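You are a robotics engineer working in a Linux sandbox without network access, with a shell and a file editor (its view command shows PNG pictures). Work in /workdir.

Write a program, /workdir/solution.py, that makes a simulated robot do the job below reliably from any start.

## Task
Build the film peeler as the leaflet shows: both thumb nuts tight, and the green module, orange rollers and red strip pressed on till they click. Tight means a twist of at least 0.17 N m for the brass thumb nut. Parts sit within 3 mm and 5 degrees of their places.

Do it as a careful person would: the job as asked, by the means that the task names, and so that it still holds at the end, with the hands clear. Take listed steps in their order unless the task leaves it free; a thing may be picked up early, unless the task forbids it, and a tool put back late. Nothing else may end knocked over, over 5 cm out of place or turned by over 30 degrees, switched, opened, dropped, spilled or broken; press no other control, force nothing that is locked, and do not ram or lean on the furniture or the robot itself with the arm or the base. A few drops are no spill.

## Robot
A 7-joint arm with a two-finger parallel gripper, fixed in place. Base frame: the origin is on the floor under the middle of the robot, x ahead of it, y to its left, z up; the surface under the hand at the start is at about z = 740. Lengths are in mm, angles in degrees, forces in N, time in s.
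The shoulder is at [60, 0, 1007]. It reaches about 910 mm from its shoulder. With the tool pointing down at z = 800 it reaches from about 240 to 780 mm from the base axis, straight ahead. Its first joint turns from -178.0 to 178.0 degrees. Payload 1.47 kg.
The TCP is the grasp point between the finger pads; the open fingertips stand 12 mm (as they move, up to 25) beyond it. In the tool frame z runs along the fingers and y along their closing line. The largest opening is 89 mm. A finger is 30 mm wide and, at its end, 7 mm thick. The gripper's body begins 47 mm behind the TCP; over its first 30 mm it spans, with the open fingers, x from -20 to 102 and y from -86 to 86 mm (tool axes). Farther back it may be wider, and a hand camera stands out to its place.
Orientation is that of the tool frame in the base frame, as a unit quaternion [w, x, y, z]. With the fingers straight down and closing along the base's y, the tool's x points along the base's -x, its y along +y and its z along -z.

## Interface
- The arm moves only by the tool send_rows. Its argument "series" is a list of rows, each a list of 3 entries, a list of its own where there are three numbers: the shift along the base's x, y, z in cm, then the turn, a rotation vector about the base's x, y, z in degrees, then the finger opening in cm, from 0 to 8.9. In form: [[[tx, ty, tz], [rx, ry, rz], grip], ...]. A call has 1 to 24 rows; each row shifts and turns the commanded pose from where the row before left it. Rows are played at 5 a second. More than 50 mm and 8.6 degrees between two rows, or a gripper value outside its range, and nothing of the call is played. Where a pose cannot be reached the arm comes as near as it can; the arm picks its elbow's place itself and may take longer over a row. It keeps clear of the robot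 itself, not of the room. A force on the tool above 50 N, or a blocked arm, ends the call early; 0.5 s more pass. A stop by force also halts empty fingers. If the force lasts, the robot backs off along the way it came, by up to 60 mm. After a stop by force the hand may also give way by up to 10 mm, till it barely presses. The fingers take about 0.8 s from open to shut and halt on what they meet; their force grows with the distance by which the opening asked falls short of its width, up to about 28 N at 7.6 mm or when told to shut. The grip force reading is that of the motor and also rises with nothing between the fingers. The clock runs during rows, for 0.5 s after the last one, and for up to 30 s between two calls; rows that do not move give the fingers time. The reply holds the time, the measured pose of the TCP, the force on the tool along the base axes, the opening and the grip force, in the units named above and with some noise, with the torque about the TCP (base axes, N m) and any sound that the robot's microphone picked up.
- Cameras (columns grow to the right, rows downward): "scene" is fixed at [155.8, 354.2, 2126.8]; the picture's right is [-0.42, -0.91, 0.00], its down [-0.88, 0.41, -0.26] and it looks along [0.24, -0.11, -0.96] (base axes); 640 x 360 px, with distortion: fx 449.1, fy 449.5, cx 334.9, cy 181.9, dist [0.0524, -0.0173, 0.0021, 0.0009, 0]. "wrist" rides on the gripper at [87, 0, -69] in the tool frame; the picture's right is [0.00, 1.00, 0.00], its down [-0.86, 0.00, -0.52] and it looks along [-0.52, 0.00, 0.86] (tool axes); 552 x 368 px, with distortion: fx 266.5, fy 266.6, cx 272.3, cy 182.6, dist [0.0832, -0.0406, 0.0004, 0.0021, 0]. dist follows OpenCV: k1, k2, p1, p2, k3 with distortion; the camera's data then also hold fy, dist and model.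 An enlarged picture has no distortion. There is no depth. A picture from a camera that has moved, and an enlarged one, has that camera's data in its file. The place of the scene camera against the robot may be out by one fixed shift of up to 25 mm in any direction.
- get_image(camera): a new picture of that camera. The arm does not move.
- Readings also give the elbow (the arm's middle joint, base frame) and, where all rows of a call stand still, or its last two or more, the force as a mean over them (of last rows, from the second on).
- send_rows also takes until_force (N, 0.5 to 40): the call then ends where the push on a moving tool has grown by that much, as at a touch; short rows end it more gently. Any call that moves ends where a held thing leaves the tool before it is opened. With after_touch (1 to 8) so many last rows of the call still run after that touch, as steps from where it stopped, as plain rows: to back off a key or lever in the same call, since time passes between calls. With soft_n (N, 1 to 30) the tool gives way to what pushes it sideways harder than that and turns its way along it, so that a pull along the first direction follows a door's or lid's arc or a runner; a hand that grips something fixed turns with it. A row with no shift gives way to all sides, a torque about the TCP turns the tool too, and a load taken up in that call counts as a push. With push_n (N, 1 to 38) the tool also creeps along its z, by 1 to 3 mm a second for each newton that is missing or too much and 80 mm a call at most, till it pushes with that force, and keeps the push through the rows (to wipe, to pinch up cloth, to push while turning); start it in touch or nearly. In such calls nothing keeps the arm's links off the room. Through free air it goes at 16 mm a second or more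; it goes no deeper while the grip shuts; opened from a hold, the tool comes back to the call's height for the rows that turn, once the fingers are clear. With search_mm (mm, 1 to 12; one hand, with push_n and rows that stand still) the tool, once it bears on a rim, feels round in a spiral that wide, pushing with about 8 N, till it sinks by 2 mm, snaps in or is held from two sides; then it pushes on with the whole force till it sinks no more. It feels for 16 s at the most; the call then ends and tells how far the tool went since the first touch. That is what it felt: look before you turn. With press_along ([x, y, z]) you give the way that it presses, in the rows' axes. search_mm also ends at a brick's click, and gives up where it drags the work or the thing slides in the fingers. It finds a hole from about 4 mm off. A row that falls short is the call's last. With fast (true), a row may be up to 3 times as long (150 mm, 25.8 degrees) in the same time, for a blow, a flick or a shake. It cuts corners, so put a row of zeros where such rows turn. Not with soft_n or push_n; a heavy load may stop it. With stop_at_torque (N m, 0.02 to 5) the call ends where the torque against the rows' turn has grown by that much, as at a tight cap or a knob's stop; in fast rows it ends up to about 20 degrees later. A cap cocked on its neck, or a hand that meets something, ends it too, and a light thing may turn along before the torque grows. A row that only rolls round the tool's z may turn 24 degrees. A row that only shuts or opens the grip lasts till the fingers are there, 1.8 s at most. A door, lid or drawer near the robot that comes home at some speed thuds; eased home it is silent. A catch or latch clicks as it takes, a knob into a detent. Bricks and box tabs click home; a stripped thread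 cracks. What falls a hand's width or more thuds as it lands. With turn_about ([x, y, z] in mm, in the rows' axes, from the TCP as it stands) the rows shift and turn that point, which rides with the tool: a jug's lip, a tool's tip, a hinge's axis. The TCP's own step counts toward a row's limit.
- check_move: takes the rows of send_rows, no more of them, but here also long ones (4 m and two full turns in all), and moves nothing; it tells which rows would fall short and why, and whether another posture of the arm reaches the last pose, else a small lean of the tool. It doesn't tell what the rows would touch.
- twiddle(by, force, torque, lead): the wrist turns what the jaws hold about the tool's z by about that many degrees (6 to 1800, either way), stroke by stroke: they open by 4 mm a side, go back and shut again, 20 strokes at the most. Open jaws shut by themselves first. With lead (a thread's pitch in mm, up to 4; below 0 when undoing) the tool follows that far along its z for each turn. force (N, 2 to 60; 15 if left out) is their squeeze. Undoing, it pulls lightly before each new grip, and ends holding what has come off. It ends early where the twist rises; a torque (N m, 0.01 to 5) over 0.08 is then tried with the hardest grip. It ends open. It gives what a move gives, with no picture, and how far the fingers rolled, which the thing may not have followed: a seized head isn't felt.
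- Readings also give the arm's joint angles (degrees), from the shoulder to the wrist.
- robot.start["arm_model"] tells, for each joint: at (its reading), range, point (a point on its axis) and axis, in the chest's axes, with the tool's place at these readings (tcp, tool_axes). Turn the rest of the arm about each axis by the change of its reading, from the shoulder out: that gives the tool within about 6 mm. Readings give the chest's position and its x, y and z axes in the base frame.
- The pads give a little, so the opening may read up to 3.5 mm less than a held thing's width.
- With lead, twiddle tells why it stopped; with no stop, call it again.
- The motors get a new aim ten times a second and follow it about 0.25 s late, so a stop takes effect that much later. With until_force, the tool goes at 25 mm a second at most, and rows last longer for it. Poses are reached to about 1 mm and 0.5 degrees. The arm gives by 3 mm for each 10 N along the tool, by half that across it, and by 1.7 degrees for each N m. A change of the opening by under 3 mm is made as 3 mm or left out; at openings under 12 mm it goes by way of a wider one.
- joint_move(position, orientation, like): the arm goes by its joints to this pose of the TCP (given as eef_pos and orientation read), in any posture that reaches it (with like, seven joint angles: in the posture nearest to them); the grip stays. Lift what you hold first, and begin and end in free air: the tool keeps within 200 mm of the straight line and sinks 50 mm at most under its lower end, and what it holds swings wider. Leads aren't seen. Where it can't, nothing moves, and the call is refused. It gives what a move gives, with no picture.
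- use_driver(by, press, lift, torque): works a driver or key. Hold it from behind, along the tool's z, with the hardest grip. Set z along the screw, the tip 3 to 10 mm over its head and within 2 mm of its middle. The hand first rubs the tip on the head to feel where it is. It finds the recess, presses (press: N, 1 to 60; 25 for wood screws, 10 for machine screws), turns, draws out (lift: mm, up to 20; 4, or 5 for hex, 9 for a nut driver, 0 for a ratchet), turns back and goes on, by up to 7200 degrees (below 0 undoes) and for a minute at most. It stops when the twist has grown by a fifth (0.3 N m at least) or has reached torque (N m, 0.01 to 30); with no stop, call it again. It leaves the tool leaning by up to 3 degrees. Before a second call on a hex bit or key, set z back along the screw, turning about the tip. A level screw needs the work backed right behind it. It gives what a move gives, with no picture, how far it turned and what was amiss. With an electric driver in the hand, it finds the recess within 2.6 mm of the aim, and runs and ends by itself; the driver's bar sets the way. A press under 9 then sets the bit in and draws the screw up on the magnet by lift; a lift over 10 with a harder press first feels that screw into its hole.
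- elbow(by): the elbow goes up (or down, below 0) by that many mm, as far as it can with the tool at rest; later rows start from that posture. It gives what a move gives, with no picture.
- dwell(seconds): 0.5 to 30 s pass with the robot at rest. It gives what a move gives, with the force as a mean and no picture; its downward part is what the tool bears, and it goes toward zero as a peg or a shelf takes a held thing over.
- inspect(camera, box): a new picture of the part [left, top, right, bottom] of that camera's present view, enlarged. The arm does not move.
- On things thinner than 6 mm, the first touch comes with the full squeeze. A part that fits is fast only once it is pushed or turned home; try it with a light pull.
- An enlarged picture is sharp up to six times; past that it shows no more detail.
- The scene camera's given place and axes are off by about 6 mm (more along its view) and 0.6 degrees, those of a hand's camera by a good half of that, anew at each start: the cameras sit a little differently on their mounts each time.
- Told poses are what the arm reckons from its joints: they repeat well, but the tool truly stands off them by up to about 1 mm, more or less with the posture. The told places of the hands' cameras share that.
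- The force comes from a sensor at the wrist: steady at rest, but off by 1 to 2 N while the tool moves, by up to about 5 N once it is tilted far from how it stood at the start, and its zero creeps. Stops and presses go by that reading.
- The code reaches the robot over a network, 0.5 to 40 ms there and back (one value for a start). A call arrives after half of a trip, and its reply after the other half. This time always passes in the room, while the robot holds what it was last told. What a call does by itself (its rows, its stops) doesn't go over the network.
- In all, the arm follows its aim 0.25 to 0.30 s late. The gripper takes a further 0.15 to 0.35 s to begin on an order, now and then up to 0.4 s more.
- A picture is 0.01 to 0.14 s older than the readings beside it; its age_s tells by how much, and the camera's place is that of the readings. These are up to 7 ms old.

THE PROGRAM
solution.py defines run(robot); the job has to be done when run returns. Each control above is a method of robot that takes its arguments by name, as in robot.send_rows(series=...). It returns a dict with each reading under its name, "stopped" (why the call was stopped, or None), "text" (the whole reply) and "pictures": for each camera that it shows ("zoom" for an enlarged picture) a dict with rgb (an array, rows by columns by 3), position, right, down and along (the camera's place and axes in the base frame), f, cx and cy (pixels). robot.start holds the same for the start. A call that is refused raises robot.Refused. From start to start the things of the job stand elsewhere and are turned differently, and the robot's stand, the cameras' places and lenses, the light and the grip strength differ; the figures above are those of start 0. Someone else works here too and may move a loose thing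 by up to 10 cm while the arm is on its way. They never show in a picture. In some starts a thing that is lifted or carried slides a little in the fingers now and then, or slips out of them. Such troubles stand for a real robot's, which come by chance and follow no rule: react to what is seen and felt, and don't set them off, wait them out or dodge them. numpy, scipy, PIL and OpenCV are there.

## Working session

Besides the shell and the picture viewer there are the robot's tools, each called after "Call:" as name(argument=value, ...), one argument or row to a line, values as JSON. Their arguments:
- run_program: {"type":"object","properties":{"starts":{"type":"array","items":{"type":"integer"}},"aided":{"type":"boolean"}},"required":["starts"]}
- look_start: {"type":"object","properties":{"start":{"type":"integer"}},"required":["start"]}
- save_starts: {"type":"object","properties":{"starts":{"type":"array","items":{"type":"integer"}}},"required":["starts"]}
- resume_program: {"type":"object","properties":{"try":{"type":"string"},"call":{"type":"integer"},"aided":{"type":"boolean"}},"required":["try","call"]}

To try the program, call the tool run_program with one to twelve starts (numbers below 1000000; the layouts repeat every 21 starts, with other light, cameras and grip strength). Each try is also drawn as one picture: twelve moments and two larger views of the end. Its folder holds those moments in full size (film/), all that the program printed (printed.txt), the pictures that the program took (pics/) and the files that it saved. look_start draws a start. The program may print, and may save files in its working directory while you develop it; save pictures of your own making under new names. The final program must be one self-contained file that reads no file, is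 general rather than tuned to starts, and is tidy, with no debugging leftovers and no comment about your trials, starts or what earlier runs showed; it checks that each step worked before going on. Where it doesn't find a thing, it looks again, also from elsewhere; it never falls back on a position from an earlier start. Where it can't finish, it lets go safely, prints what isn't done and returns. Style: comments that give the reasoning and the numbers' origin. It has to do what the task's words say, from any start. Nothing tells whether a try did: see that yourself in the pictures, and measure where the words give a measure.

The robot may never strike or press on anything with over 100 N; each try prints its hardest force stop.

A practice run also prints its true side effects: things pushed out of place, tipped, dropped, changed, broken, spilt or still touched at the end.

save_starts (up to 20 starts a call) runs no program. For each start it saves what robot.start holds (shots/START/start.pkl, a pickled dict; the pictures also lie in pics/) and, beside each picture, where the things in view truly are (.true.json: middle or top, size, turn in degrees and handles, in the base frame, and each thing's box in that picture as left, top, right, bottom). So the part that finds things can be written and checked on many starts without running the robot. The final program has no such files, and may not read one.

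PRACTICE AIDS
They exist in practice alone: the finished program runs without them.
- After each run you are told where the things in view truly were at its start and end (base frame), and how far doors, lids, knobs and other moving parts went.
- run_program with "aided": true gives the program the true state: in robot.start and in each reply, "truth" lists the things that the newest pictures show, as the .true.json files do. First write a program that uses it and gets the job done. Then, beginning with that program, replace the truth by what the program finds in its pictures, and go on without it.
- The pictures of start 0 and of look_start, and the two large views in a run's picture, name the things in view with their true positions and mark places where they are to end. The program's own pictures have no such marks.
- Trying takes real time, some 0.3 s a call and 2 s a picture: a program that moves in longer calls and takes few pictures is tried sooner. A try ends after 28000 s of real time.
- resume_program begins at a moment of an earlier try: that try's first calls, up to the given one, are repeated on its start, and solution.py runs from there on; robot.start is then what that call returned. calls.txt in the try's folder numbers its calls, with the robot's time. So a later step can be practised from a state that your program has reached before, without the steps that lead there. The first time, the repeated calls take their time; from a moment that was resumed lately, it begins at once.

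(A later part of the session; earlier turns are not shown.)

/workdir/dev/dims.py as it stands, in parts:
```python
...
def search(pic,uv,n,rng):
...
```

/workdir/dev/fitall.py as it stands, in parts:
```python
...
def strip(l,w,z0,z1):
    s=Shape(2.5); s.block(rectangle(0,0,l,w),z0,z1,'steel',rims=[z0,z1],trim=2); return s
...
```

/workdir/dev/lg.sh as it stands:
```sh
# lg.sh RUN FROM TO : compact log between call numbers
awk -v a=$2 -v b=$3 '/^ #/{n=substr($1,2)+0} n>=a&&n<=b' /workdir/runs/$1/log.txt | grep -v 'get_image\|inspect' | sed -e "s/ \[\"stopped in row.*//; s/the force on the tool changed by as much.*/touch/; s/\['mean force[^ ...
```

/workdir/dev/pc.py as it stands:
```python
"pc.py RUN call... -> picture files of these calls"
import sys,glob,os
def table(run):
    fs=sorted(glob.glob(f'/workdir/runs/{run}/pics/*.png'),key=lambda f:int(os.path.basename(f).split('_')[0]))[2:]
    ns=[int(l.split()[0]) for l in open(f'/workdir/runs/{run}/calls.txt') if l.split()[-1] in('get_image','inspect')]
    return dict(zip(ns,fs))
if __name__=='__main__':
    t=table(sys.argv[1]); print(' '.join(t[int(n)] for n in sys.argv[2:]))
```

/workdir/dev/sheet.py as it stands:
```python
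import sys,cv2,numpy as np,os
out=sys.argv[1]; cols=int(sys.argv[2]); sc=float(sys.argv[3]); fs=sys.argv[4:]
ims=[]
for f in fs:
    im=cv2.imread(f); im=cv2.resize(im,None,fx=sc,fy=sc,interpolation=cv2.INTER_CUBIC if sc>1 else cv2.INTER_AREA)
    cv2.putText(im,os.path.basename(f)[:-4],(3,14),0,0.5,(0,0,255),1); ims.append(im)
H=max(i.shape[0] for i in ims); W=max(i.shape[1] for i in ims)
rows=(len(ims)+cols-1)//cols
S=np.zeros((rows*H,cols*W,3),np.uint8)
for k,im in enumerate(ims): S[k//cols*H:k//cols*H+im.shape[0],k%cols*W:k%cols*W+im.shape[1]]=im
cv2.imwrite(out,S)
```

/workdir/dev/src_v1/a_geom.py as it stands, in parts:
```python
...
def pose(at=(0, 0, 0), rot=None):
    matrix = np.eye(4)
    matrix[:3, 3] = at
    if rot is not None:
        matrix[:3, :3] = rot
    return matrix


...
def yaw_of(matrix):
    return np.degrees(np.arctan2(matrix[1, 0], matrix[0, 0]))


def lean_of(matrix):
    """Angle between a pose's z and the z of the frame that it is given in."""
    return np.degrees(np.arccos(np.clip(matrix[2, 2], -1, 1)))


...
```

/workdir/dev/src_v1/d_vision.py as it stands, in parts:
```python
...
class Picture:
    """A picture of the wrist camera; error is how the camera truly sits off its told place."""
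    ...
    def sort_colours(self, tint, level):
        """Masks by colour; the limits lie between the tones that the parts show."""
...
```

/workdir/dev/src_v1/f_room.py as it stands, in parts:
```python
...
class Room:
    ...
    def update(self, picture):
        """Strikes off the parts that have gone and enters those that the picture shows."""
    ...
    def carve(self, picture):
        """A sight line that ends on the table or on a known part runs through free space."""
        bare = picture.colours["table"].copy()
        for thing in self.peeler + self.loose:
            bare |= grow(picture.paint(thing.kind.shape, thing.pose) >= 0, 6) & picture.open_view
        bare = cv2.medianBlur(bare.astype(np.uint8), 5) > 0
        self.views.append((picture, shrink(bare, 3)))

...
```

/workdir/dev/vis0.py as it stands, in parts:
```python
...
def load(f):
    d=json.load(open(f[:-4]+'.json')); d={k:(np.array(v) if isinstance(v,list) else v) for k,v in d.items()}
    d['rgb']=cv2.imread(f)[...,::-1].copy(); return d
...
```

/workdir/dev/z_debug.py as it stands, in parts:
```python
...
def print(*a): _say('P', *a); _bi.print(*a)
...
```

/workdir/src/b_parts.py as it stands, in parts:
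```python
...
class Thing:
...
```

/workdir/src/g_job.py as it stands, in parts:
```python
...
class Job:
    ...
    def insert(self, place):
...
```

```bash
cd /workdir; sh dev/lg.sh 013_start1 38 140 210
```

```text
 #39 send8 t56  [650.5, -104.5, 1043.3] F [0.0, 0.3, -0.1] g 88.8 j [-25, 1, 15, 118, -1, 25, 1]  
 #41 send8 t61  [686.7, 105.3, 1044.6] F [0.1, 0.2, -0.2] g 88.8 j [-12, 9, 23, 108, -7, 30, 4]  
survey -> ['bar(365,547,739 y80 l0 s0.85)', 'frame(683,522,739 y-178 l0 s0.94)', 'module(688,164,739 y-174 l0 s0.97)', 'roller(398,91,739 y165 l0 s0.93)', 'roller(469,-140,739 y167 l0 s0.92)', 'roller(581,-110,
 #43 send13 t66  [615.0, 389.3, 868.2] F [-0.1, -0.2, 0.1] g 34.8 j [20, 51, 28, 62, -22, 72, 3]  
 #44 send1 t67  [615.7, 389.2, 868.2] F [0.0, 0.0, 0.0] g 34.8 j [20, 52, 28, 61, -22, 72, 3]  
  fit thumb nut [-5.11  1.74  0.    0.    0.    0.  ] score 0.90
TAKE nut(615,385,739 y102 l0 s0.90) w24.6 at(0.0, 0.0) tilt0 roll7
 #47 send3 t68  [614.5, 384.3, 797.7] F [-0.2, 0.3, 0.0] g 34.8 j [19, 55, 26, 66, -24, 64, 4]  
 #48 send8 t70 {uf: 3} [614.5, 384.3, 768.0] F [-0.2, 0.1, 0.1] g 34.8 j [20, 58, 25, 67, -24, 61, 4]  
 #49 send2 t72  [614.6, 384.3, 768.0] F [-0.1, 0.0, 0.1] g 0.0 j [20, 58, 25, 67, -24, 61, 4]  
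P the fingers shut to 0.0 mm on the thumb nut
 #50 send2 t73  [614.6, 384.3, 768.0] F [0.0, -0.1, 0.0] g 40.0 j [20, 58, 25, 67, -24, 61, 4]  
 #51 send8 t76  [614.8, 385.0, 912.9] F [-0.1, 0.0, -0.2] g 40.0 j [21, 49, 27, 58, -20, 78, 2]  
 #52 send5 t77  [649.8, 273.6, 877.9] F [-0.2, 0.1, 0.1] g 21.8 j [6, 44, 28, 73, -21, 68, -6]  
 #53 send1 t78  [649.9, 273.6, 877.8] F [-0.1, 0.2, 0.2] g 21.8 j [6, 44, 28, 73, -21, 68, -6]  
  fit pinch roller [-0.19 -3.25  0.    0.    0.   -0.  ] score 0.92
TAKE roller(652,271,739 y26 l0 s0.92) w15 at(0.0, 0.0) tilt0 roll17
 #56 send3 t79  [651.3, 270.8, 807.3] F [0.0, -0.2, 0.2] g 21.8 j [7, 49, 26, 77, -22, 60, -5]  
 #57 send8 t81 {uf: 3} [651.3, 271.1, 778.5] F [-0.2, -0.2, 0.1] g 21.8 j [7, 51, 25, 77, -23, 57, -5]  
 #58 send2 t83  [651.3, 271.1, 778.4] F [-0.2, -0.1, 0.1] g 14.8 j [7, 51, 25, 77, -23, 57, -4]  
 #59 send3 t84  [651.7, 270.6, 829.1] F [-0.4, 0.0, -0.3] g 14.8 j [7, 47, 26, 76, -21, 62, -5]  
 #60 send7 t86  [545.5, 220.4, 869.1] F [-0.2, 0.1, -0.1] g 14.8 j [-6, 22, 34, 110, -15, 53, -7]  
 #61 send9 t88  [545.3, 221.3, 868.6] F [-0.2, -0.1, 0.0] g 14.8 j [0, 20, 26, 110, -11, 52, 33]  
 #62 send3 t90  [536.7, 260.5, 857.5] F [0.0, -0.1, 0.0] g 14.8 j [5, 23, 27, 108, -13, 52, 38]  
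 #63 send1 t90  [536.6, 260.3, 857.6] F [-0.1, -0.2, 0.1] g 14.4 j [5, 23, 27, 108, -13, 52, 38]  
 #64 send2 t92  [536.6, 260.3, 857.6] F [0.1, -0.2, 0.1] g 88.8 j [5, 23, 27, 108, -13, 52, 38]  
 #65 send3 t93  [536.2, 260.9, 901.2] F [0.0, 0.0, -0.1] g 88.8 j [4, 19, 28, 106, -10, 57, 36]  
 #66 send8 t96  [492.7, 235.8, 970.7] F [-0.3, 0.3, -0.2] g 88.8 j [3, -12, 26, 137, 10, 28, -8]  
DROP pinch roller base [536.65 260.52 818.17] {'centre': [538.0, 260.0, 766.0], 'tilt': 0, 'yaw': 26.0}
 #68 send16 t99  [555.6, 242.7, 877.9] F [0.0, 0.1, 0.0] g 88.8 j [0, 23, 30, 105, -14, 55, 82]  
 #69 send1 t100  [555.6, 242.7, 878.2] F [-0.1, 0.1, -0.1] g 88.8 j [0, 23, 30, 105, -14, 55, 82]  
 #72 send18 t105  [484.8, 228.7, 861.2] F [-0.3, 0.3, 0.1] g 88.8 j [-18, 6, 44, 135, -165, 4, 160]  
 #73 send1 t105  [485.0, 228.8, 861.3] F [-0.1, 0.3, 0.3] g 88.8 j [-18, 6, 44, 134, -165, 4, 160]  
 #76 send18 t110  [535.7, 281.4, 878.0] F [-0.2, -0.2, 0.0] g 88.8 j [35, 60, -15, 42, -166, -80, 102]  
 #77 send1 t110  [535.4, 280.3, 878.1] F [0.2, -0.2, 0.3] g 88.8 j [38, 59, -22, 44, -161, -80, 99]  
 #80 send12 t113  [453.5, 404.6, 872.9] F [-0.3, -0.2, -0.1] g 20.0 j [52, 69, -36, 28, -147, -87, 124]  ['out of reach, approached as far as the arm can: row 6 (row 6: joint 6 at its end (1 is at the shoulder)
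 #81 send1 t114  [440.8, 420.7, 871.7] F [0.0, -0.2, 0.1] g 20.0 j [55, 71, -42, 27, -140, -88, 127]  
  fit clamp bar [ 1.55 -1.07  0.    0.    0.    0.1 ] score 0.34
 #84 send16 t118  [459.7, -20.8, 880.6] F [-0.1, 0.0, -0.1] g 20.0 j [44, 34, -65, 108, -144, -60, 120]  
 #85 send1 t119  [450.8, -7.0, 881.0] F [-0.1, -0.3, 0.1] g 20.0 j [48, 32, -67, 111, -145, -60, 122]  
  fit orange roller [-2.87  3.71  0.    0.    0.    0.  ] score 0.86
TAKE roller(399,86,739 y165 l0 s0.86) w14 at(0, -3.5) tilt0 roll1
 #88 send3 t120  [445.8, 0.6, 809.8] F [-0.1, -0.3, 0.1] g 20.0 j [44, 37, -60, 116, -138, -51, 118]  
 #89 send9 t123 {uf: 3} [439.8, 12.0, 779.6] F [-0.2, -0.2, 0.2] g 20.0 j [43, 38, -56, 119, -135, -47, 118]  
 #90 send2 t124  [439.8, 12.0, 779.5] F [-0.2, -0.2, 0.0] g 0.0 j [43, 38, -56, 119, -135, -47, 118]  
P the fingers shut to 0.0 mm on the orange roller
 #91 send2 t126  [439.8, 12.0, 779.5] F [-0.3, -0.2, 0.2] g 40.0 j [43, 38, -56, 119, -135, -47, 118]  
 #92 send8 t128  [439.8, 12.2, 914.6] F [-0.1, -0.2, 0.0] g 40.0 j [56, 29, -72, 110, -149, -63, 130]  
 #93 send8 t130  [571.2, 178.2, 914.6] F [-0.1, -0.2, 0.3] g 20.7 j [39, 62, -60, 51, -130, -87, 155]  
 #94 send6 t132  [566.3, 181.7, 914.0] F [-0.2, -0.1, 0.0] g 20.7 j [45, 70, -82, 55, -112, -95, 175]  
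 #95 send12 t135  [596.3, -143.6, 878.4] F [-0.3, 0.2, 0.0] g 20.7 j [5, 72, -74, 47, -114, -91, 146]  
 #96 send1 t136  [593.9, -139.4, 877.9] F [-0.3, -0.2, 0.1] g 20.7 j [7, 71, -74, 50, -114, -90, 146]  
  fit orange roller [-3.2   4.03  0.    0.    0.    0.  ] score 0.86
TAKE roller(584,-114,739 y169 l0 s0.86) w14 at(0, -3.5) tilt0 roll1
 #99 send3 t137  [594.5, -139.5, 808.1] F [-0.1, 0.1, 0.3] g 20.7 j [9, 75, -72, 57, -112, -83, 143]  
 #100 send8 t139 {uf: 3} [593.2, -137.6, 785.5] F [-0.3, -0.2, 0.9] g 20.7 j [10, 76, -71, 60, -112, -81, 142] STOP row 8: touch 
P the fingers met something on the way to the orange roller
 #101 send2 t141  [593.2, -137.7, 785.5] F [-0.1, -0.2, 0.1] g 40.0 j [10, 76, -71, 60, -112, -81, 142]  
 #102 send7 t143  [593.0, -137.9, 912.7] F [-0.1, -0.1, 0.0] g 40.0 j [4, 69, -75, 44, -115, -95, 150]  
 #103 send13 t146  [546.9, 199.5, 912.1] F [-0.2, 0.0, -0.1] g 24.8 j [52, 70, -86, 64, -109, -95, 175]  ['out of reach, approached as far as the arm can: row 12 (row 12: joint 6, 7 at its end (1 is at the shou
 #104 send16 t147  [545.3, 198.2, 911.4] F [0.2, 0.0, 0.5] g 24.8 j [53, 70, -87, 66, -109, -94, 176]  ['out of reach, approached as far as the arm can: row 3 (row 3: joint 6, 7 at its end (1 is at the shoulder
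 #105 send9 t149  [523.5, -39.6, 876.0] F [-0.1, -0.1, 0.2] g 24.8 j [39, 64, -84, 93, -115, -83, 154]  
 #106 send3 t150  [523.3, -36.1, 876.4] F [-0.2, 0.0, 0.2] g 24.8 j [40, 66, -86, 94, -113, -84, 164]  
  fit servo [-1.53  5.26  0.    0.    0.   -0.68] score 0.76
  fit servo [ 1.54 -5.36  0.    0.    0.   -0.69] score 0.56
TAKE servo(526,-27,739 y-179 l0 s0.76) w17.75 at(0.0, 0.0) tilt0 roll-86
 #109 send3 t152  [526.0, -39.9, 806.1] F [-0.2, 0.0, 0.3] g 24.8 j [39, 71, -81, 97, -108, -79, 168]  
 #110 send8 t154 {uf: 3} [525.3, -38.6, 788.2] F [-0.3, -0.2, 0.6] g 24.8 j [39, 72, -79, 98, -106, -78, 172] STOP row 7: touch 
P the fingers met something on the way to the servo
 #111 send2 t155  [525.2, -39.6, 788.1] F [0.0, -0.1, 0.3] g 40.0 j [38, 72, -79, 98, -106, -78, 172]  
 #112 send7 t157  [525.6, -38.9, 912.9] F [-0.2, -0.2, -0.1] g 40.0 j [38, 68, -92, 90, -111, -92, 175]  
 #113 send9 t159  [524.4, -39.1, 911.5] F [-0.2, -0.1, 0.0] g 24.8 j [39, 72, -96, 91, -108, -95, 175]  ['out of reach, approached as far as the arm can: row 2 (row 2: joint 6, 7 at its end (1 is at the shoulde
 #114 send2 t159  [524.0, -39.7, 910.5] F [0.0, 0.0, 0.2] g 24.8 j [39, 72, -96, 92, -108, -94, 175]  ['out of reach, approached as far as the arm can: row 1 (row 1: joint 6, 7 at its end (1 is at the shoulder)
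  fit servo [-0.36  0.11  0.    0.    0.    0.12] score 0.93
  fit servo [ 0.41 -0.21 -0.    0.    0.    0.26] score 0.71
TAKE servo(526,-27,739 y-179 l0 s0.93) w17.75 at(0.0, 0.0) tilt0 roll-86
 #117 send3 t161  [522.1, -39.4, 881.4] F [-0.3, -0.2, 0.1] g 24.8 j [40, 77, -97, 96, -103, -95, 175]  ['out of reach, approached as far as the arm can: row 2 (row 2: joint 6, 7 at its end (1 is at the shoulde
 #118 send11 t162 {uf: 3} [520.7, -40.2, 869.1] F [0.0, -0.3, 0.2] g 24.8 j [40, 78, -96, 97, -101, -94, 175]  ['out of reach, approached as far as the arm can: row 4 (row 4: joint 6, 7 at its end (1 is at the 
 #119 send2 t164  [520.7, -40.3, 869.2] F [-0.1, 0.0, 0.2] g 0.0 j [40, 78, -96, 97, -101, -94, 175]  
P the fingers shut to 0.0 mm on the servo
 #120 send2 t165  [520.7, -40.3, 869.2] F [-0.1, -0.1, 0.2] g 40.0 j [40, 78, -96, 97, -101, -94, 175]  
 #121 send6 t166  [519.1, -40.6, 885.2] F [-0.2, -0.2, 0.0] g 40.0 j [40, 77, -98, 97, -102, -96, 176]  ['out of reach, approached as far as the arm can: row 2 (row 2: joint 6, 7 at its end (1 is at the shoulde
 #122 send10 t169  [366.1, 167.7, 841.6] F [0.0, -0.2, 0.1] g 20.7 j [91, 71, -96, 130, -108, -82, 169]  
 #123 send1 t170  [367.2, 168.3, 845.0] F [-0.2, -0.2, 0.0] g 20.7 j [90, 71, -97, 129, -108, -83, 172]  
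  fit red strip [-3.86 -0.29  0.    0.    0.   -0.36] score 0.79
TAKE strip(374,173,739 y131 l0 s0.79) w14 at(0.0, 0.0) tilt0 roll-78
 #126 send3 t171  [370.2, 166.8, 777.0] F [-0.1, -0.1, 0.1] g 20.7 j [88, 74, -87, 131, -99, -78, 171]  
 #127 send7 t172 {uf: 3} [370.0, 166.7, 774.4] F [-0.1, -0.5, 0.6] g 20.7 j [88, 74, -87, 131, -99, -77, 172] STOP row 3: touch 
P the fingers met something on the way to the red strip
 #128 send2 t174  [370.0, 166.7, 774.4] F [-0.2, -0.2, 0.2] g 40.0 j [88, 74, -87, 131, -99, -77, 172]  
 #129 send8 t176  [370.3, 166.5, 913.0] F [-0.4, -0.4, -0.1] g 40.0 j [89, 72, -106, 124, -113, -93, 175]  
 #130 send8 t178  [298.7, -25.7, 877.2] F [-0.1, -0.1, 0.0] g 21.8 j [77, 52, -112, 148, -129, -69, 121]  
 #131 send1 t179  [298.6, -25.9, 877.2] F [0.0, -0.2, 0.2] g 21.8 j [77, 52, -112, 148, -129, -69, 121]  
  fit pinch roller [-1.15  2.45  0.    0.    0.    0.  ] score 0.29
 #134 elbo t181 {'by': 150} [299.3, -26.0, 877.2] F [0.0, -0.2, 0.1] g 21.8 j [125, 11, -137, 141, -170, -47, 172]  ['out of reach, approached as far as the arm can: row 1']
real 246 cpu 16
```

```bash
cd /workdir; for i in 1 3 5 6; do echo "== $i"; python3 - <<E
import re
out=[];cur=''
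for l in open('runs/012_start$i/log.txt'):
    l=l.rstrip()
    if l.startswith('INSERT'): out.append(cur); cur=re.search(r"'(.*?)'",l).group(1).split()[0][:6]+':'
    elif l.startswith('N '): cur+=' '+re.sub(r'\s+',' ',l[2:].strip()).replace('lowered','L').replace('searched','S').replace('twiddled','T').replace('home','H')
    elif 'heard' in l: cur+=' *'+re.search(r'heard: (\w+)',l).group(1)
    elif l.startswith('P '): cur+=' !'+l[2:50]
    elif l.startswith('  fit') and re.search(r'H -?[\d.]+( \*\w+)?$',cur): m=re.search(r'\[(.*)\] score (.*)',l); v=m.group(1).split(); cur+=' v(%s,%s,%s s%s)'%(v[0],v[1],v[2],m.group(2))
out.append(cur); print('\n'.join(out))
E
done
```

```text
== 1

green: L 7.06 *snap S -0.54 H -0.54 v(-0.3,-0.25,-0.42 s0.63)
frame: !the arm was stopped: stopped in row 5: the held 
frame: L -0.01 H -0.01 v(-0.37,0.2,-0.11 s0.90)
servo: L 10.35 S -0.24 H -0.24 v(0.67,1.3,1.41 s0.85)
servo: L 9.85 S -0.64 H -0.64 v(0.23,1.92,1.25 s0.83)
servo: !the arm was stopped: stopped in row 17: the held !no servo that can be gripped is to be seen !not done: no servo that can be gripped is to be 
== 3

green: L 6.76 *snap S -0.05 H -0.05 v(0.07,-0.43,-0.07 s0.72)
frame: L -0.02 H -0.02 v(-0.14,0.7,-0.14 s0.88)
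servo: L -0.39 H -0.39 v(0.1,2.24,1.43 s0.84)
servo: L -0.07 H -0.07 v(0.15,2.44,1.93 s0.79)
servo: L -0.46 H -0.46 v(0.25,1.94,1.63 s0.80)
servo: L -0.42 H -0.42 v(0.26,2.06,1.2 s0.80)
clamp: L -0.1 H -0.1 v(-0.24,-0.05,-3.99 s0.95)
thumb: L 10.06 T 5.86 T 3.17 T 1.77 H 1.77 v(0.31,-0.07,-0.34 s0.79) !the fingers shut to 0.0 mm on the thumb nut !the fingers shut to 0.0 mm on the thumb nut !the fingers shut to 0.0 mm on the thumb nut !the fingers shut to 0.0 mm on the thumb nut !not done: the fingers shut to 0.0 mm on the thum
== 5

green: L 6.62 *snap S -0.18 H -0.18 v(-0.03,-0.21,-0.19 s0.68)
frame: L 0.26 H 0.26 v(-0.37,0.05,-0.44 s0.88)
servo: L 0.04 H 0.04 v(-0.6,1.65,1.61 s0.89)
servo: L -0.33 H -0.33 v(-0.39,1.78,1.47 s0.85)
servo: L 0.06 H 0.06 v(-0.43,2.03,1.77 s0.87)
servo: L 0.19 H 0.19 v(-0.47,1.56,1.9 s0.84)
clamp: L 19.46 S -0.24 H -0.24 v(0.05,-0.85,-0.85 s0.97)
thumb: L 4.97 T 2.37 T -1.13 T -1.84 H -1.84 v(0.15,-0.36,-1.29 s0.84)
thumb: L 5.62 T 2.82 T 1.42 T 0.62 H 0.62 v(-0.86,-0.46,-0.42 s0.82)
pinch: L 25.79 S -0.01 H -0.01 v(0.18,-0.78,0.35 s0.69)
pinch: slid [0.15 0.16 1.02] L 26.67 S 0.62 H 0.62 v(0.49,-0.26,0.28 s0.71)
pinch: L 0.29 H 0.29 v(0.51,-0.51,0.64 s0.68)
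pinch: slid [0.41 0. 1.06] L 27.27 S 1.2 H 1.2 v(0.07,-0.71,0.71 s0.68)
orange: L 12.19 S 1.31 *snap H 0.32 v(-0.3,0.63,1.12 s0.76)
orange: L 0.96 *snap H -0.14 v(-0.05,1.64,1.17 s0.85)
orange: L 4.13 S 1.27 *snap H -0.13 v(0.15,0.8,0.86 s0.76)
orange: L 3.91 S 1.33 *snap H 0.14 v(-0.18,0.85,1.4 s0.69)
red: L 4.07 S 0.48 *snap H -0.63 v(0.54,0.2,-0.84 s0.81)
== 6

green: L 7.93 *snap S 0.23 H 0.23 v(0.3,-0.3,-0.19 s0.65)
frame: slid [ 2.47 2.38 -2.13] L 45.05 S 5.05 S 4.71 slid [-2.09 -2.16 -3.72] L 0.26 H 0.26 v(-0.35,0.13,-0.14 s0.89)
servo: L 0.07 H 0.07 v(-0.78,2.19,1.67 s0.80)
servo: L 10.74 S 0.34 H 0.34 v(-0.76,1.64,2.56 s0.83)
servo: L 10.48 S 0.68 H 0.68 v(0.28,1.04,2.19 s0.80)
servo: L 9.92 S -0.28 H -0.28 v(-0.01,2.44,1.55 s0.86)
clamp: L 0.63 H 0.63 v(0.44,-0.46,-2.04 s0.97)
thumb: !the arm was stopped: stopped in row 3: the held  !the fingers shut to 0.0 mm on the thumb nut
thumb: L 5.58 T 4.08 T 2.78 T 2.59 H 2.59 v(0.09,-0.25,-0.48 s0.72)
thumb: slid [ 0.39 1.16 -2.66] L 9.47 T 6.2 H 6.2 v(-0.08,0.09,-3.55 s0.25)
pinch: slid [ 0.32 -0.43 2.47] L 27.46 S 1.66 H 1.66 v(0.77,-0.43,0.34 s0.68)
pinch: L 26.84 S 0.23 H 0.23 v(0.51,-0.66,0.66 s0.69)
pinch: L 27.35 S -0.06 H -0.06 v(0.27,-0.42,-0.05 s0.69)
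pinch: L 25.38 S 0.18 H 0.18 v(0.07,-0.55,0.36 s0.67)
orange: L 0.8 *snap H -0.5 v(-0.54,0.48,0.97 s0.84)
orange: L 1.27 *snap H -0.01 v(-0.33,1.51,1.41 s0.83)
orange: L 4.07 S 1.2 *snap H 0.23 v(-0.43,0.29,0.85 s0.74) !no orange roller that can be gripped is to be se !not done: no orange roller that can be gripped i
```

```bash
cd /workdir; n=$(grep -n "INSERT ('thumb" runs/012_start5/log.txt | head -1 | cut -d: -f1); sed -n "$n,+32p" runs/012_start5/log.txt | grep -v "get_image\|inspect" | cut -c1-420
```

```text
INSERT ('thumb nut', array([-90. , -36.9,  32. ]))
 #225 send3 t351  [653.5, 377.8, 817.5] F [-0.1, -0.4, -0.2] g 25.0 j [19, 63, 31, 50, -29, 73, 4]  
 #226 send10 t354  [510.1, 259.8, 833.7] F [-0.2, -0.3, -0.7] g 25.0 j [-2, 23, 34, 115, -18, 47, 43]  
 #227 send1 t354  [510.1, 260.1, 833.5] F [-0.1, -0.2, -0.6] g 25.0 j [-2, 23, 34, 115, -18, 47, 43]  
  fit thumb nut [ 0.16  0.29  0.   -0.    0.    0.  ] score 0.68
  fit base [-0.14 -0.41  0.3   0.   -0.   -0.12] score 0.87
 #230 send1 t355  [509.7, 261.6, 829.0] F [-0.2, -0.1, -0.5] g 25.0 j [-2, 24, 34, 115, -18, 46, 44]  
 #231 send8 t358 {'until_force': 3} [509.3, 260.8, 821.3] F [-1.2, -1.2, -0.5] g 24.3 j [-1, 24, 34, 116, -19, 45, 44] STOP row 8: touch 
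N    lowered 4.97
 #232 twid t422 {'by': 1800, 'force': 15, 'torque': 0.24, 'lead': 2.0} [510.4, 261.0, 818.7] F [0.0, -0.4, -0.1] g 37.1 j [36, 21, -6, 116, 4, 44, 148]  ['fingers rolled: 1020.0', 'strokes: 7']
N    twiddled 2.37
 #233 twid t485 {'by': 1800, 'force': 15, 'torque': 0.24, 'lead': 2.0} [510.0, 261.2, 815.2] F [-0.2, -0.2, -0.2] g 37.1 j [41, 22, -12, 116, 8, 43, 156]  ['fingers rolled: 910.0', 'strokes: 6']
N    twiddled -1.13
 #234 twid t520 {'by': 1800, 'force': 15, 'torque': 0.24, 'lead': 2.0} [509.8, 260.8, 814.5] F [0.0, -0.4, 0.0] g 35.8 j [33, 21, -3, 116, 2, 43, 18] STOP the twist at the wrist rose to the torque asked for ['fingers rolled: 261.0', 'strokes: 4']
N    twiddled -1.84
N    home -1.84
 #235 send2 t521  [509.8, 260.8, 814.5] F [0.0, -0.3, 0.0] g 35.8 j [33, 21, -3, 116, 2, 43, 18]  
 #236 send4 t522  [509.9, 260.5, 859.9] F [-0.3, -0.1, 0.3] g 35.8 j [33, 17, -3, 114, 2, 49, 19]  
  fit thumb nut [ 0.15 -0.36 -1.29  0.73 -0.11 -0.  ] score 0.84
choose -> nut(765,431,742 y100 l0 s0.92) w24.6 at(0.0, 0.0) tilt40 roll-21
 #239 send9 t525  [695.9, 419.7, 848.8] F [-0.5, -0.4, -0.2] g 35.8 j [50, 48, -20, 84, -18, 14, 47]  
 #240 send1 t525  [696.4, 418.7, 849.0] F [-0.5, -0.4, 0.1] g 35.8 j [50, 48, -20, 85, -18, 14, 47]  
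  fit thumb nut [-0.29  0.29  0.    0.    0.   -0.  ] score 0.79
TAKE nut(762,432,742 y100 l0 s0.79) w24.6 at(0.0, 0.0) tilt30 roll-7
 #243 send4 t527  [746.6, 425.1, 798.6] F [-0.2, -0.5, -0.1] g 35.8 j [30, 64, 3, 56, -13, 30, 16]  
 #244 send8 t529 {'until_force': 3} [760.1, 431.4, 773.4] F [-0.2, -0.5, -0.2] g 35.8 j [31, 73, 4, 44, -12, 33, 15]  
 #245 send2 t531  [760.1, 431.3, 773.4] F [-0.1, -0.5, -0.1] g 25.0 j [31, 73, 4, 44, -12, 33, 15]  
```

```bash
cd /workdir; grep -c "out of reach" runs/012_*/log.txt runs/011_*/log.txt; grep -h "^TAKE" runs/012_*/log.txt runs/011_*/log.txt | grep -v "tilt0" | cut -c1-100; python3 - <<'E'
import re,glob
for f in sorted(glob.glob('/workdir/runs/01[12]_*/log.txt')):
    L=open(f).read().split('\n'); 
    for i,l in enumerate(L):
        if l.startswith('TAKE') and re.search(r'tilt(4|5|6)\d',l):
            print(f[-18:-8],l[:90])
            js=[re.search(r'j (\[.*?\])',x).group(1).replace(' ','') for x in L[i-6:i+26] if ' j [' in x]
            print('   ',' '.join(js[::2]))
E
```

```text
runs/012_start1/log.txt:0
runs/012_start2/log.txt:0
runs/012_start3/log.txt:7
runs/012_start4/log.txt:0
runs/012_start5/log.txt:0
runs/012_start6/log.txt:2
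runs/011_start0/log.txt:0
TAKE module(689,161,740 y-174 l0 s0.84) w23.9 at(0.0, 0.0) tilt40 roll-9
TAKE frame(684,520,740 y-178 l0 s0.93) w44 at(0, 0) tilt40 roll-38
TAKE servo(510,-169,740 y167 l0 s0.87) w17.75 at(0.0, 0.0) tilt55 roll-84
TAKE servo(788,-35,741 y128 l0 s0.89) w17.75 at(0.0, 0.0) tilt20 roll41
TAKE servo(788,-125,742 y3 l0 s0.86) w31.7 at(0.0, 0.0) tilt20 roll12
TAKE bar(659,455,742 y92 l0 s0.77) w14 at(0, 0) tilt20 roll54
TAKE nut(703,491,742 y121 l0 s0.72) w24.6 at(0.0, 0.0) tilt30 roll-6
TAKE nut(707,550,742 y90 l0 s0.88) w24.6 at(0.0, 0.0) tilt40 roll4
TAKE nut(661,635,742 y41 l0 s0.49) w24.6 at(0.0, 0.0) tilt55 roll-6
TAKE nut(661,635,742 y44 l0 s0.65) w24.6 at(0.0, 0.0) tilt55 roll-3
TAKE nut(661,635,742 y46 l0 s0.50) w24.6 at(0.0, 0.0) tilt55 roll-1
TAKE servo(583,-179,741 y-109 l0 s0.91) w17.75 at(0.0, 0.0) tilt20 roll-0
TAKE nut(762,432,742 y100 l0 s0.79) w24.6 at(0.0, 0.0) tilt30 roll-7
TAKE roller(697,116,742 y141 l0 s0.87) w20.6 at(0.0, 0.0) tilt30 roll41
TAKE strip(702,253,742 y80 l0 s0.94) w14 at(-35, 0) tilt48 roll62
TAKE module(676,371,741 y44 l0 s0.86) w23.9 at(0.0, 0.0) tilt20 roll13
TAKE bar(591,658,741 y89 l0 s0.81) w14 at(0, 0) tilt55 roll38
TAKE roller(534,-116,741 y151 l0 s0.75) w26 at(0.0, 0.0) tilt48 roll-16
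TAKE servo(720,229,739 y-69 l0 s0.83) w17.75 at(0.0, 0.0) tilt48 roll2
TAKE bar(629,497,739 y106 l0 s0.75) w14 at(0, 0) tilt30 roll65
TAKE nut(685,345,739 y40 l0 s0.69) w24.6 at(0.0, 0.0) tilt20 roll11
TAKE nut(726,461,739 y77 l0 s0.88) w24.6 at(0.0, 0.0) tilt30 roll-3
011_start0 TAKE servo(720,229,739 y-69 l0 s0.83) w17.75 at(0.0, 0.0) tilt48 roll2
    [-9,28,24,110,-138,5,127] [-7,42,25,99,-144,7,126] [-5,50,23,90,-142,6,122] [-49,90,83,90,-48,54,-62] [-48,94,80,88,-51,52,-65] [-52,91,82,90,-48,55,-66] [-21,62,70,71,-57,82,-44] [-21,67,68,74,-61,78,-42] [-21,69,65,75,-62,74,-42] [-28,42,70,107,-44,64,60]
012_start1 TAKE module(689,161,740 y-174 l0 s0.84) w23.9 at(0.0, 0.0) tilt40 roll-9
    [26,21,-18,120,-99,-2,107] [16,35,-8,105,-115,-1,120] [14,40,-6,100,-115,0,120] [38,40,-21,95,-37,48,108] [38,45,-22,95,-37,44,111] [41,41,-21,96,-37,48,111] [55,23,-18,107,-37,64,119] [26,37,-24,81,16,65,151] [26,44,-22,86,18,54,150] [25,47,-21,86,20,51,150]
012_start1 TAKE frame(684,520,740 y-178 l0 s0.93) w44 at(0, 0) tilt40 roll-38
    [58,51,-14,75,-36,32,75] [52,64,-13,61,-33,32,72] [50,71,-12,52,-31,33,69] [38,37,-3,108,-50,-7,46] [47,45,-14,106,-47,-15,48] [49,36,-16,114,-48,-15,47] [43,49,-1,61,1,70,90] [43,53,-1,66,1,61,90] [44,55,-1,67,1,58,90]
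012_start1 TAKE servo(510,-169,740 y167 l0 s0.87) w17.75 at(0.0, 0.0) tilt55 roll-84
    [51,40,-45,112,-26,63,128] [46,44,-46,117,-28,53,128] [44,46,-46,118,-29,48,129] [-23,24,12,120,-175,19,171] [-44,35,32,121,-169,27,152] [-58,30,45,130,-167,28,147] [-53,46,59,89,-41,70,24] [-52,51,55,92,-46,62,27] [-51,53,53,93,-48,59,28] [-43,34,72,117,-39,58,50]
012_start3 TAKE nut(707,550,742 y90 l0 s0.88) w24.6 at(0.0, 0.0) tilt40 roll4
    [30,50,12,82,-11,10,-1] [34,66,10,61,-11,14,-1] [35,76,10,46,-10,19,-2] [33,62,10,66,-11,12,0] [34,44,10,61,-9,50,4] [21,13,8,102,-3,31,2] [35,7,19,99,-3,56,2] [0,-44,-9,143,-9,62,7] [14,-1,-4,119,0,28,0]
012_start3 TAKE nut(661,635,742 y41 l0 s0.49) w24.6 at(0.0, 0.0) tilt55 roll-6
    [174,-97,-97,90,-155,47,73] [175,-106,-90,88,-157,50,64] [175,-106,-90,88,-157,50,64] [169,-97,-95,100,-154,52,71] [167,-79,-72,99,-95,84,42] [168,-99,-96,97,-157,44,69] [175,-108,-88,86,-154,46,56] [175,-108,-88,86,-154,46,56]
012_start3 TAKE nut(661,635,742 y44 l0 s0.65) w24.6 at(0.0, 0.0) tilt55 roll-3
    [166,-99,-96,99,-158,45,70] [175,-102,-92,86,-152,44,61] [175,-108,-88,86,-154,46,56] [169,-95,-96,97,-150,47,67] [167,-75,-76,97,-91,80,41] [168,-98,-96,97,-156,43,68] [175,-106,-89,85,-151,44,54]
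012_start3 TAKE nut(661,635,742 y46 l0 s0.50) w24.6 at(0.0, 0.0) tilt55 roll-1
    [167,-98,-96,98,-156,43,68] [175,-105,-90,84,-150,43,55] [175,-106,-89,85,-150,44,53]
012_start5 TAKE strip(702,253,742 y80 l0 s0.94) w14 at(-35, 0) tilt48 roll62
    [-10,39,12,94,54,53,-117] [-6,46,14,91,55,46,-118] [-4,50,15,89,56,44,-118] [-10,40,14,96,50,56,-122] [-9,45,12,95,52,54,-126] [-12,42,11,95,50,58,-125] [24,35,-6,85,4,60,-72] [23,40,-5,88,4,52,-72] [23,44,-5,88,4,49,-72] [26,16,-7,115,2,49,-71]
012_start6 TAKE bar(591,658,741 y89 l0 s0.81) w14 at(0, 0) tilt55 roll38
    [-53,61,73,125,-5,23,-82] [5,72,56,78,-5,18,-68] [26,88,54,44,-5,26,-69] [23,81,52,50,-5,26,-64] [27,55,35,114,20,-42,-40] [28,56,35,114,18,-43,-40] [23,45,38,126,20,-44,-37] [70,53,-32,61,26,73,-12] [71,60,-31,65,30,62,-14] [71,56,-31,64,28,67,-13] [60,27,-35,105,19,54,-74]
012_start6 TAKE roller(534,-116,741 y151 l0 s0.75) w26 at(0.0, 0.0) tilt48 roll-16
    [7,-6,-16,155,-132,22,147] [6,11,-15,144,-146,24,165] [1,18,-11,139,-149,25,168] [10,24,-11,120,-96,25,130] [12,32,-12,117,-102,26,139] [14,24,-12,124,-98,28,136] [-23,30,21,94,-12,58,12] [-20,35,16,97,-12,50,27] [-19,38,15,97,-13,46,28] [-3,22,29,110,-14,51,32]
```

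```bash
cd /workdir
cat > dev/off.py <<'E'
"offline harness: rebuild rooms of gym runs"
import sys,pickle,glob,re,os; sys.path[:0]=['/workdir/dev','/workdir']
import pc,vis0,numpy as np,cv2,types
S=types.ModuleType('S'); sys.modules['S']=S
exec(compile(''.join(open(f).read() for f in sorted(glob.glob('/workdir/src/*.py'))),'S','exec'),S.__dict__); S.note=lambda *a:None
np.set_printoptions(precision=1,suppress=True,linewidth=200)
KINDS={k.name:k for k in (S.BASE,*S.LEAFLET_ORDER)}
def gaps(run):
    g={};cur=89
    for l in open(f'/workdir/runs/{run}/log.txt'):
        m=re.match(r' #(\d+)',l)
        if m:
            x=re.search(r' g ([\d.]+) ',l); cur=float(x.group(1)) if x else cur; g[int(m.group(1))]=cur
    return g
class Run:
    def __init__(s,run):
        s.run=run; s.d=pickle.load(open(f'/workdir/runs/{run}/room.pkl','rb')); s.t=pc.table(run); s.g=gaps(run)
    def pic(s,n): return S.Picture(vis0.load(s.t[n]),s.d['error'],s.g[n])
    def room(s,detect=True):
        room=S.Room(S.Thing(S.BASE,s.d['base']),s.d['tint']); a,b=s.d['calls']
        ps=[s.pic(n) for n in s.t if a<n<=b]; f=f'/workdir/runs/{s.run}/loose.pkl'
        if detect or not os.path.exists(f):
            for p in ps: room.update(p)
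            pickle.dump([(t.kind.name,t.pose,t.score) for t in room.loose],open(f,'wb'))
        else:
            room.loose=[S.Thing(KINDS[k],p,sc) for k,p,sc in pickle.load(open(f,'rb'))]
            for p in ps: p.sort_colours(room.tint,room.level)
        for p in ps: room.carve(p)
        return room
th=lambda t: t and '%s(%.0f,%.0f,%.0f y%.0f l%.0f s%.2f)'%(t.kind.name[:6],*t.pose[:3,3],S.yaw_of(t.pose),S.lean_of(t.pose),t.score)
E
python3 - <<'E'
import sys; sys.path.insert(0,'/workdir/dev')
from off import *
fs=[]
for i,k in ((0,2),(4,0),(4,1),(4,3),(6,0),(11,4),(11,5),(9,3),(7,0),(3,1),(5,3),(2,1)):
    r=Run(f'013_start{i}'); d=r.d['drops'][k]; print(i,k,d['kind'],d['calls']); 
    if d['calls']: fs.append(r.t[d['calls'][0]+1])
os.system('python3 dev/sheet.py pics/s.png 4 0.5 '+' '.join(fs))
E
```

```text
0 2 pinch roller [118, 122, 126]
4 0 servo [57, 61, 65]
4 1 orange roller [83, 86, 90]
4 3 pinch roller [137, 141, 145]
6 0 thumb nut [59, 63, 67]
11 4 clamp bar [190, 193, 197]
11 5 servo [216, 220, 224]
9 3 pinch roller [140, 144, 148]
7 0 red strip [60, 64, 68]
3 1 green module [83, 87, 91]
5 3 orange roller [153, 157, 161]
2 1 thumb nut [83, 87, 91]
```

View /workdir/pics/s.png

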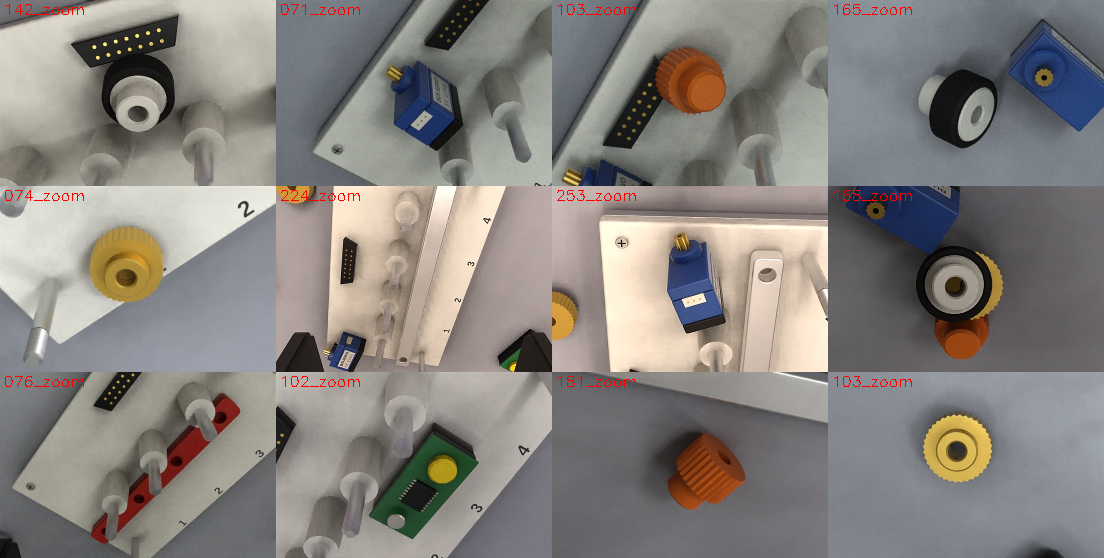

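```bash
cd /workdir; ls runs/012_start3/film; python3 dev/sheet.py pics/s.png 2 1 $(ls runs/012_start3/film/*.png | tail -n 4); python3 -c "
import cv2; print(cv2.imread('/workdir/pics/s.png').shape)"
```

```text
00_0s.png
01_26s.png
02_55s.png
03_90s.png
04_117s.png
05_147s.png
06_197s.png
07_248s.png
08_307s.png
09_511s.png
10_631s.png
11_748s.png
(800, 1280, 3)
```

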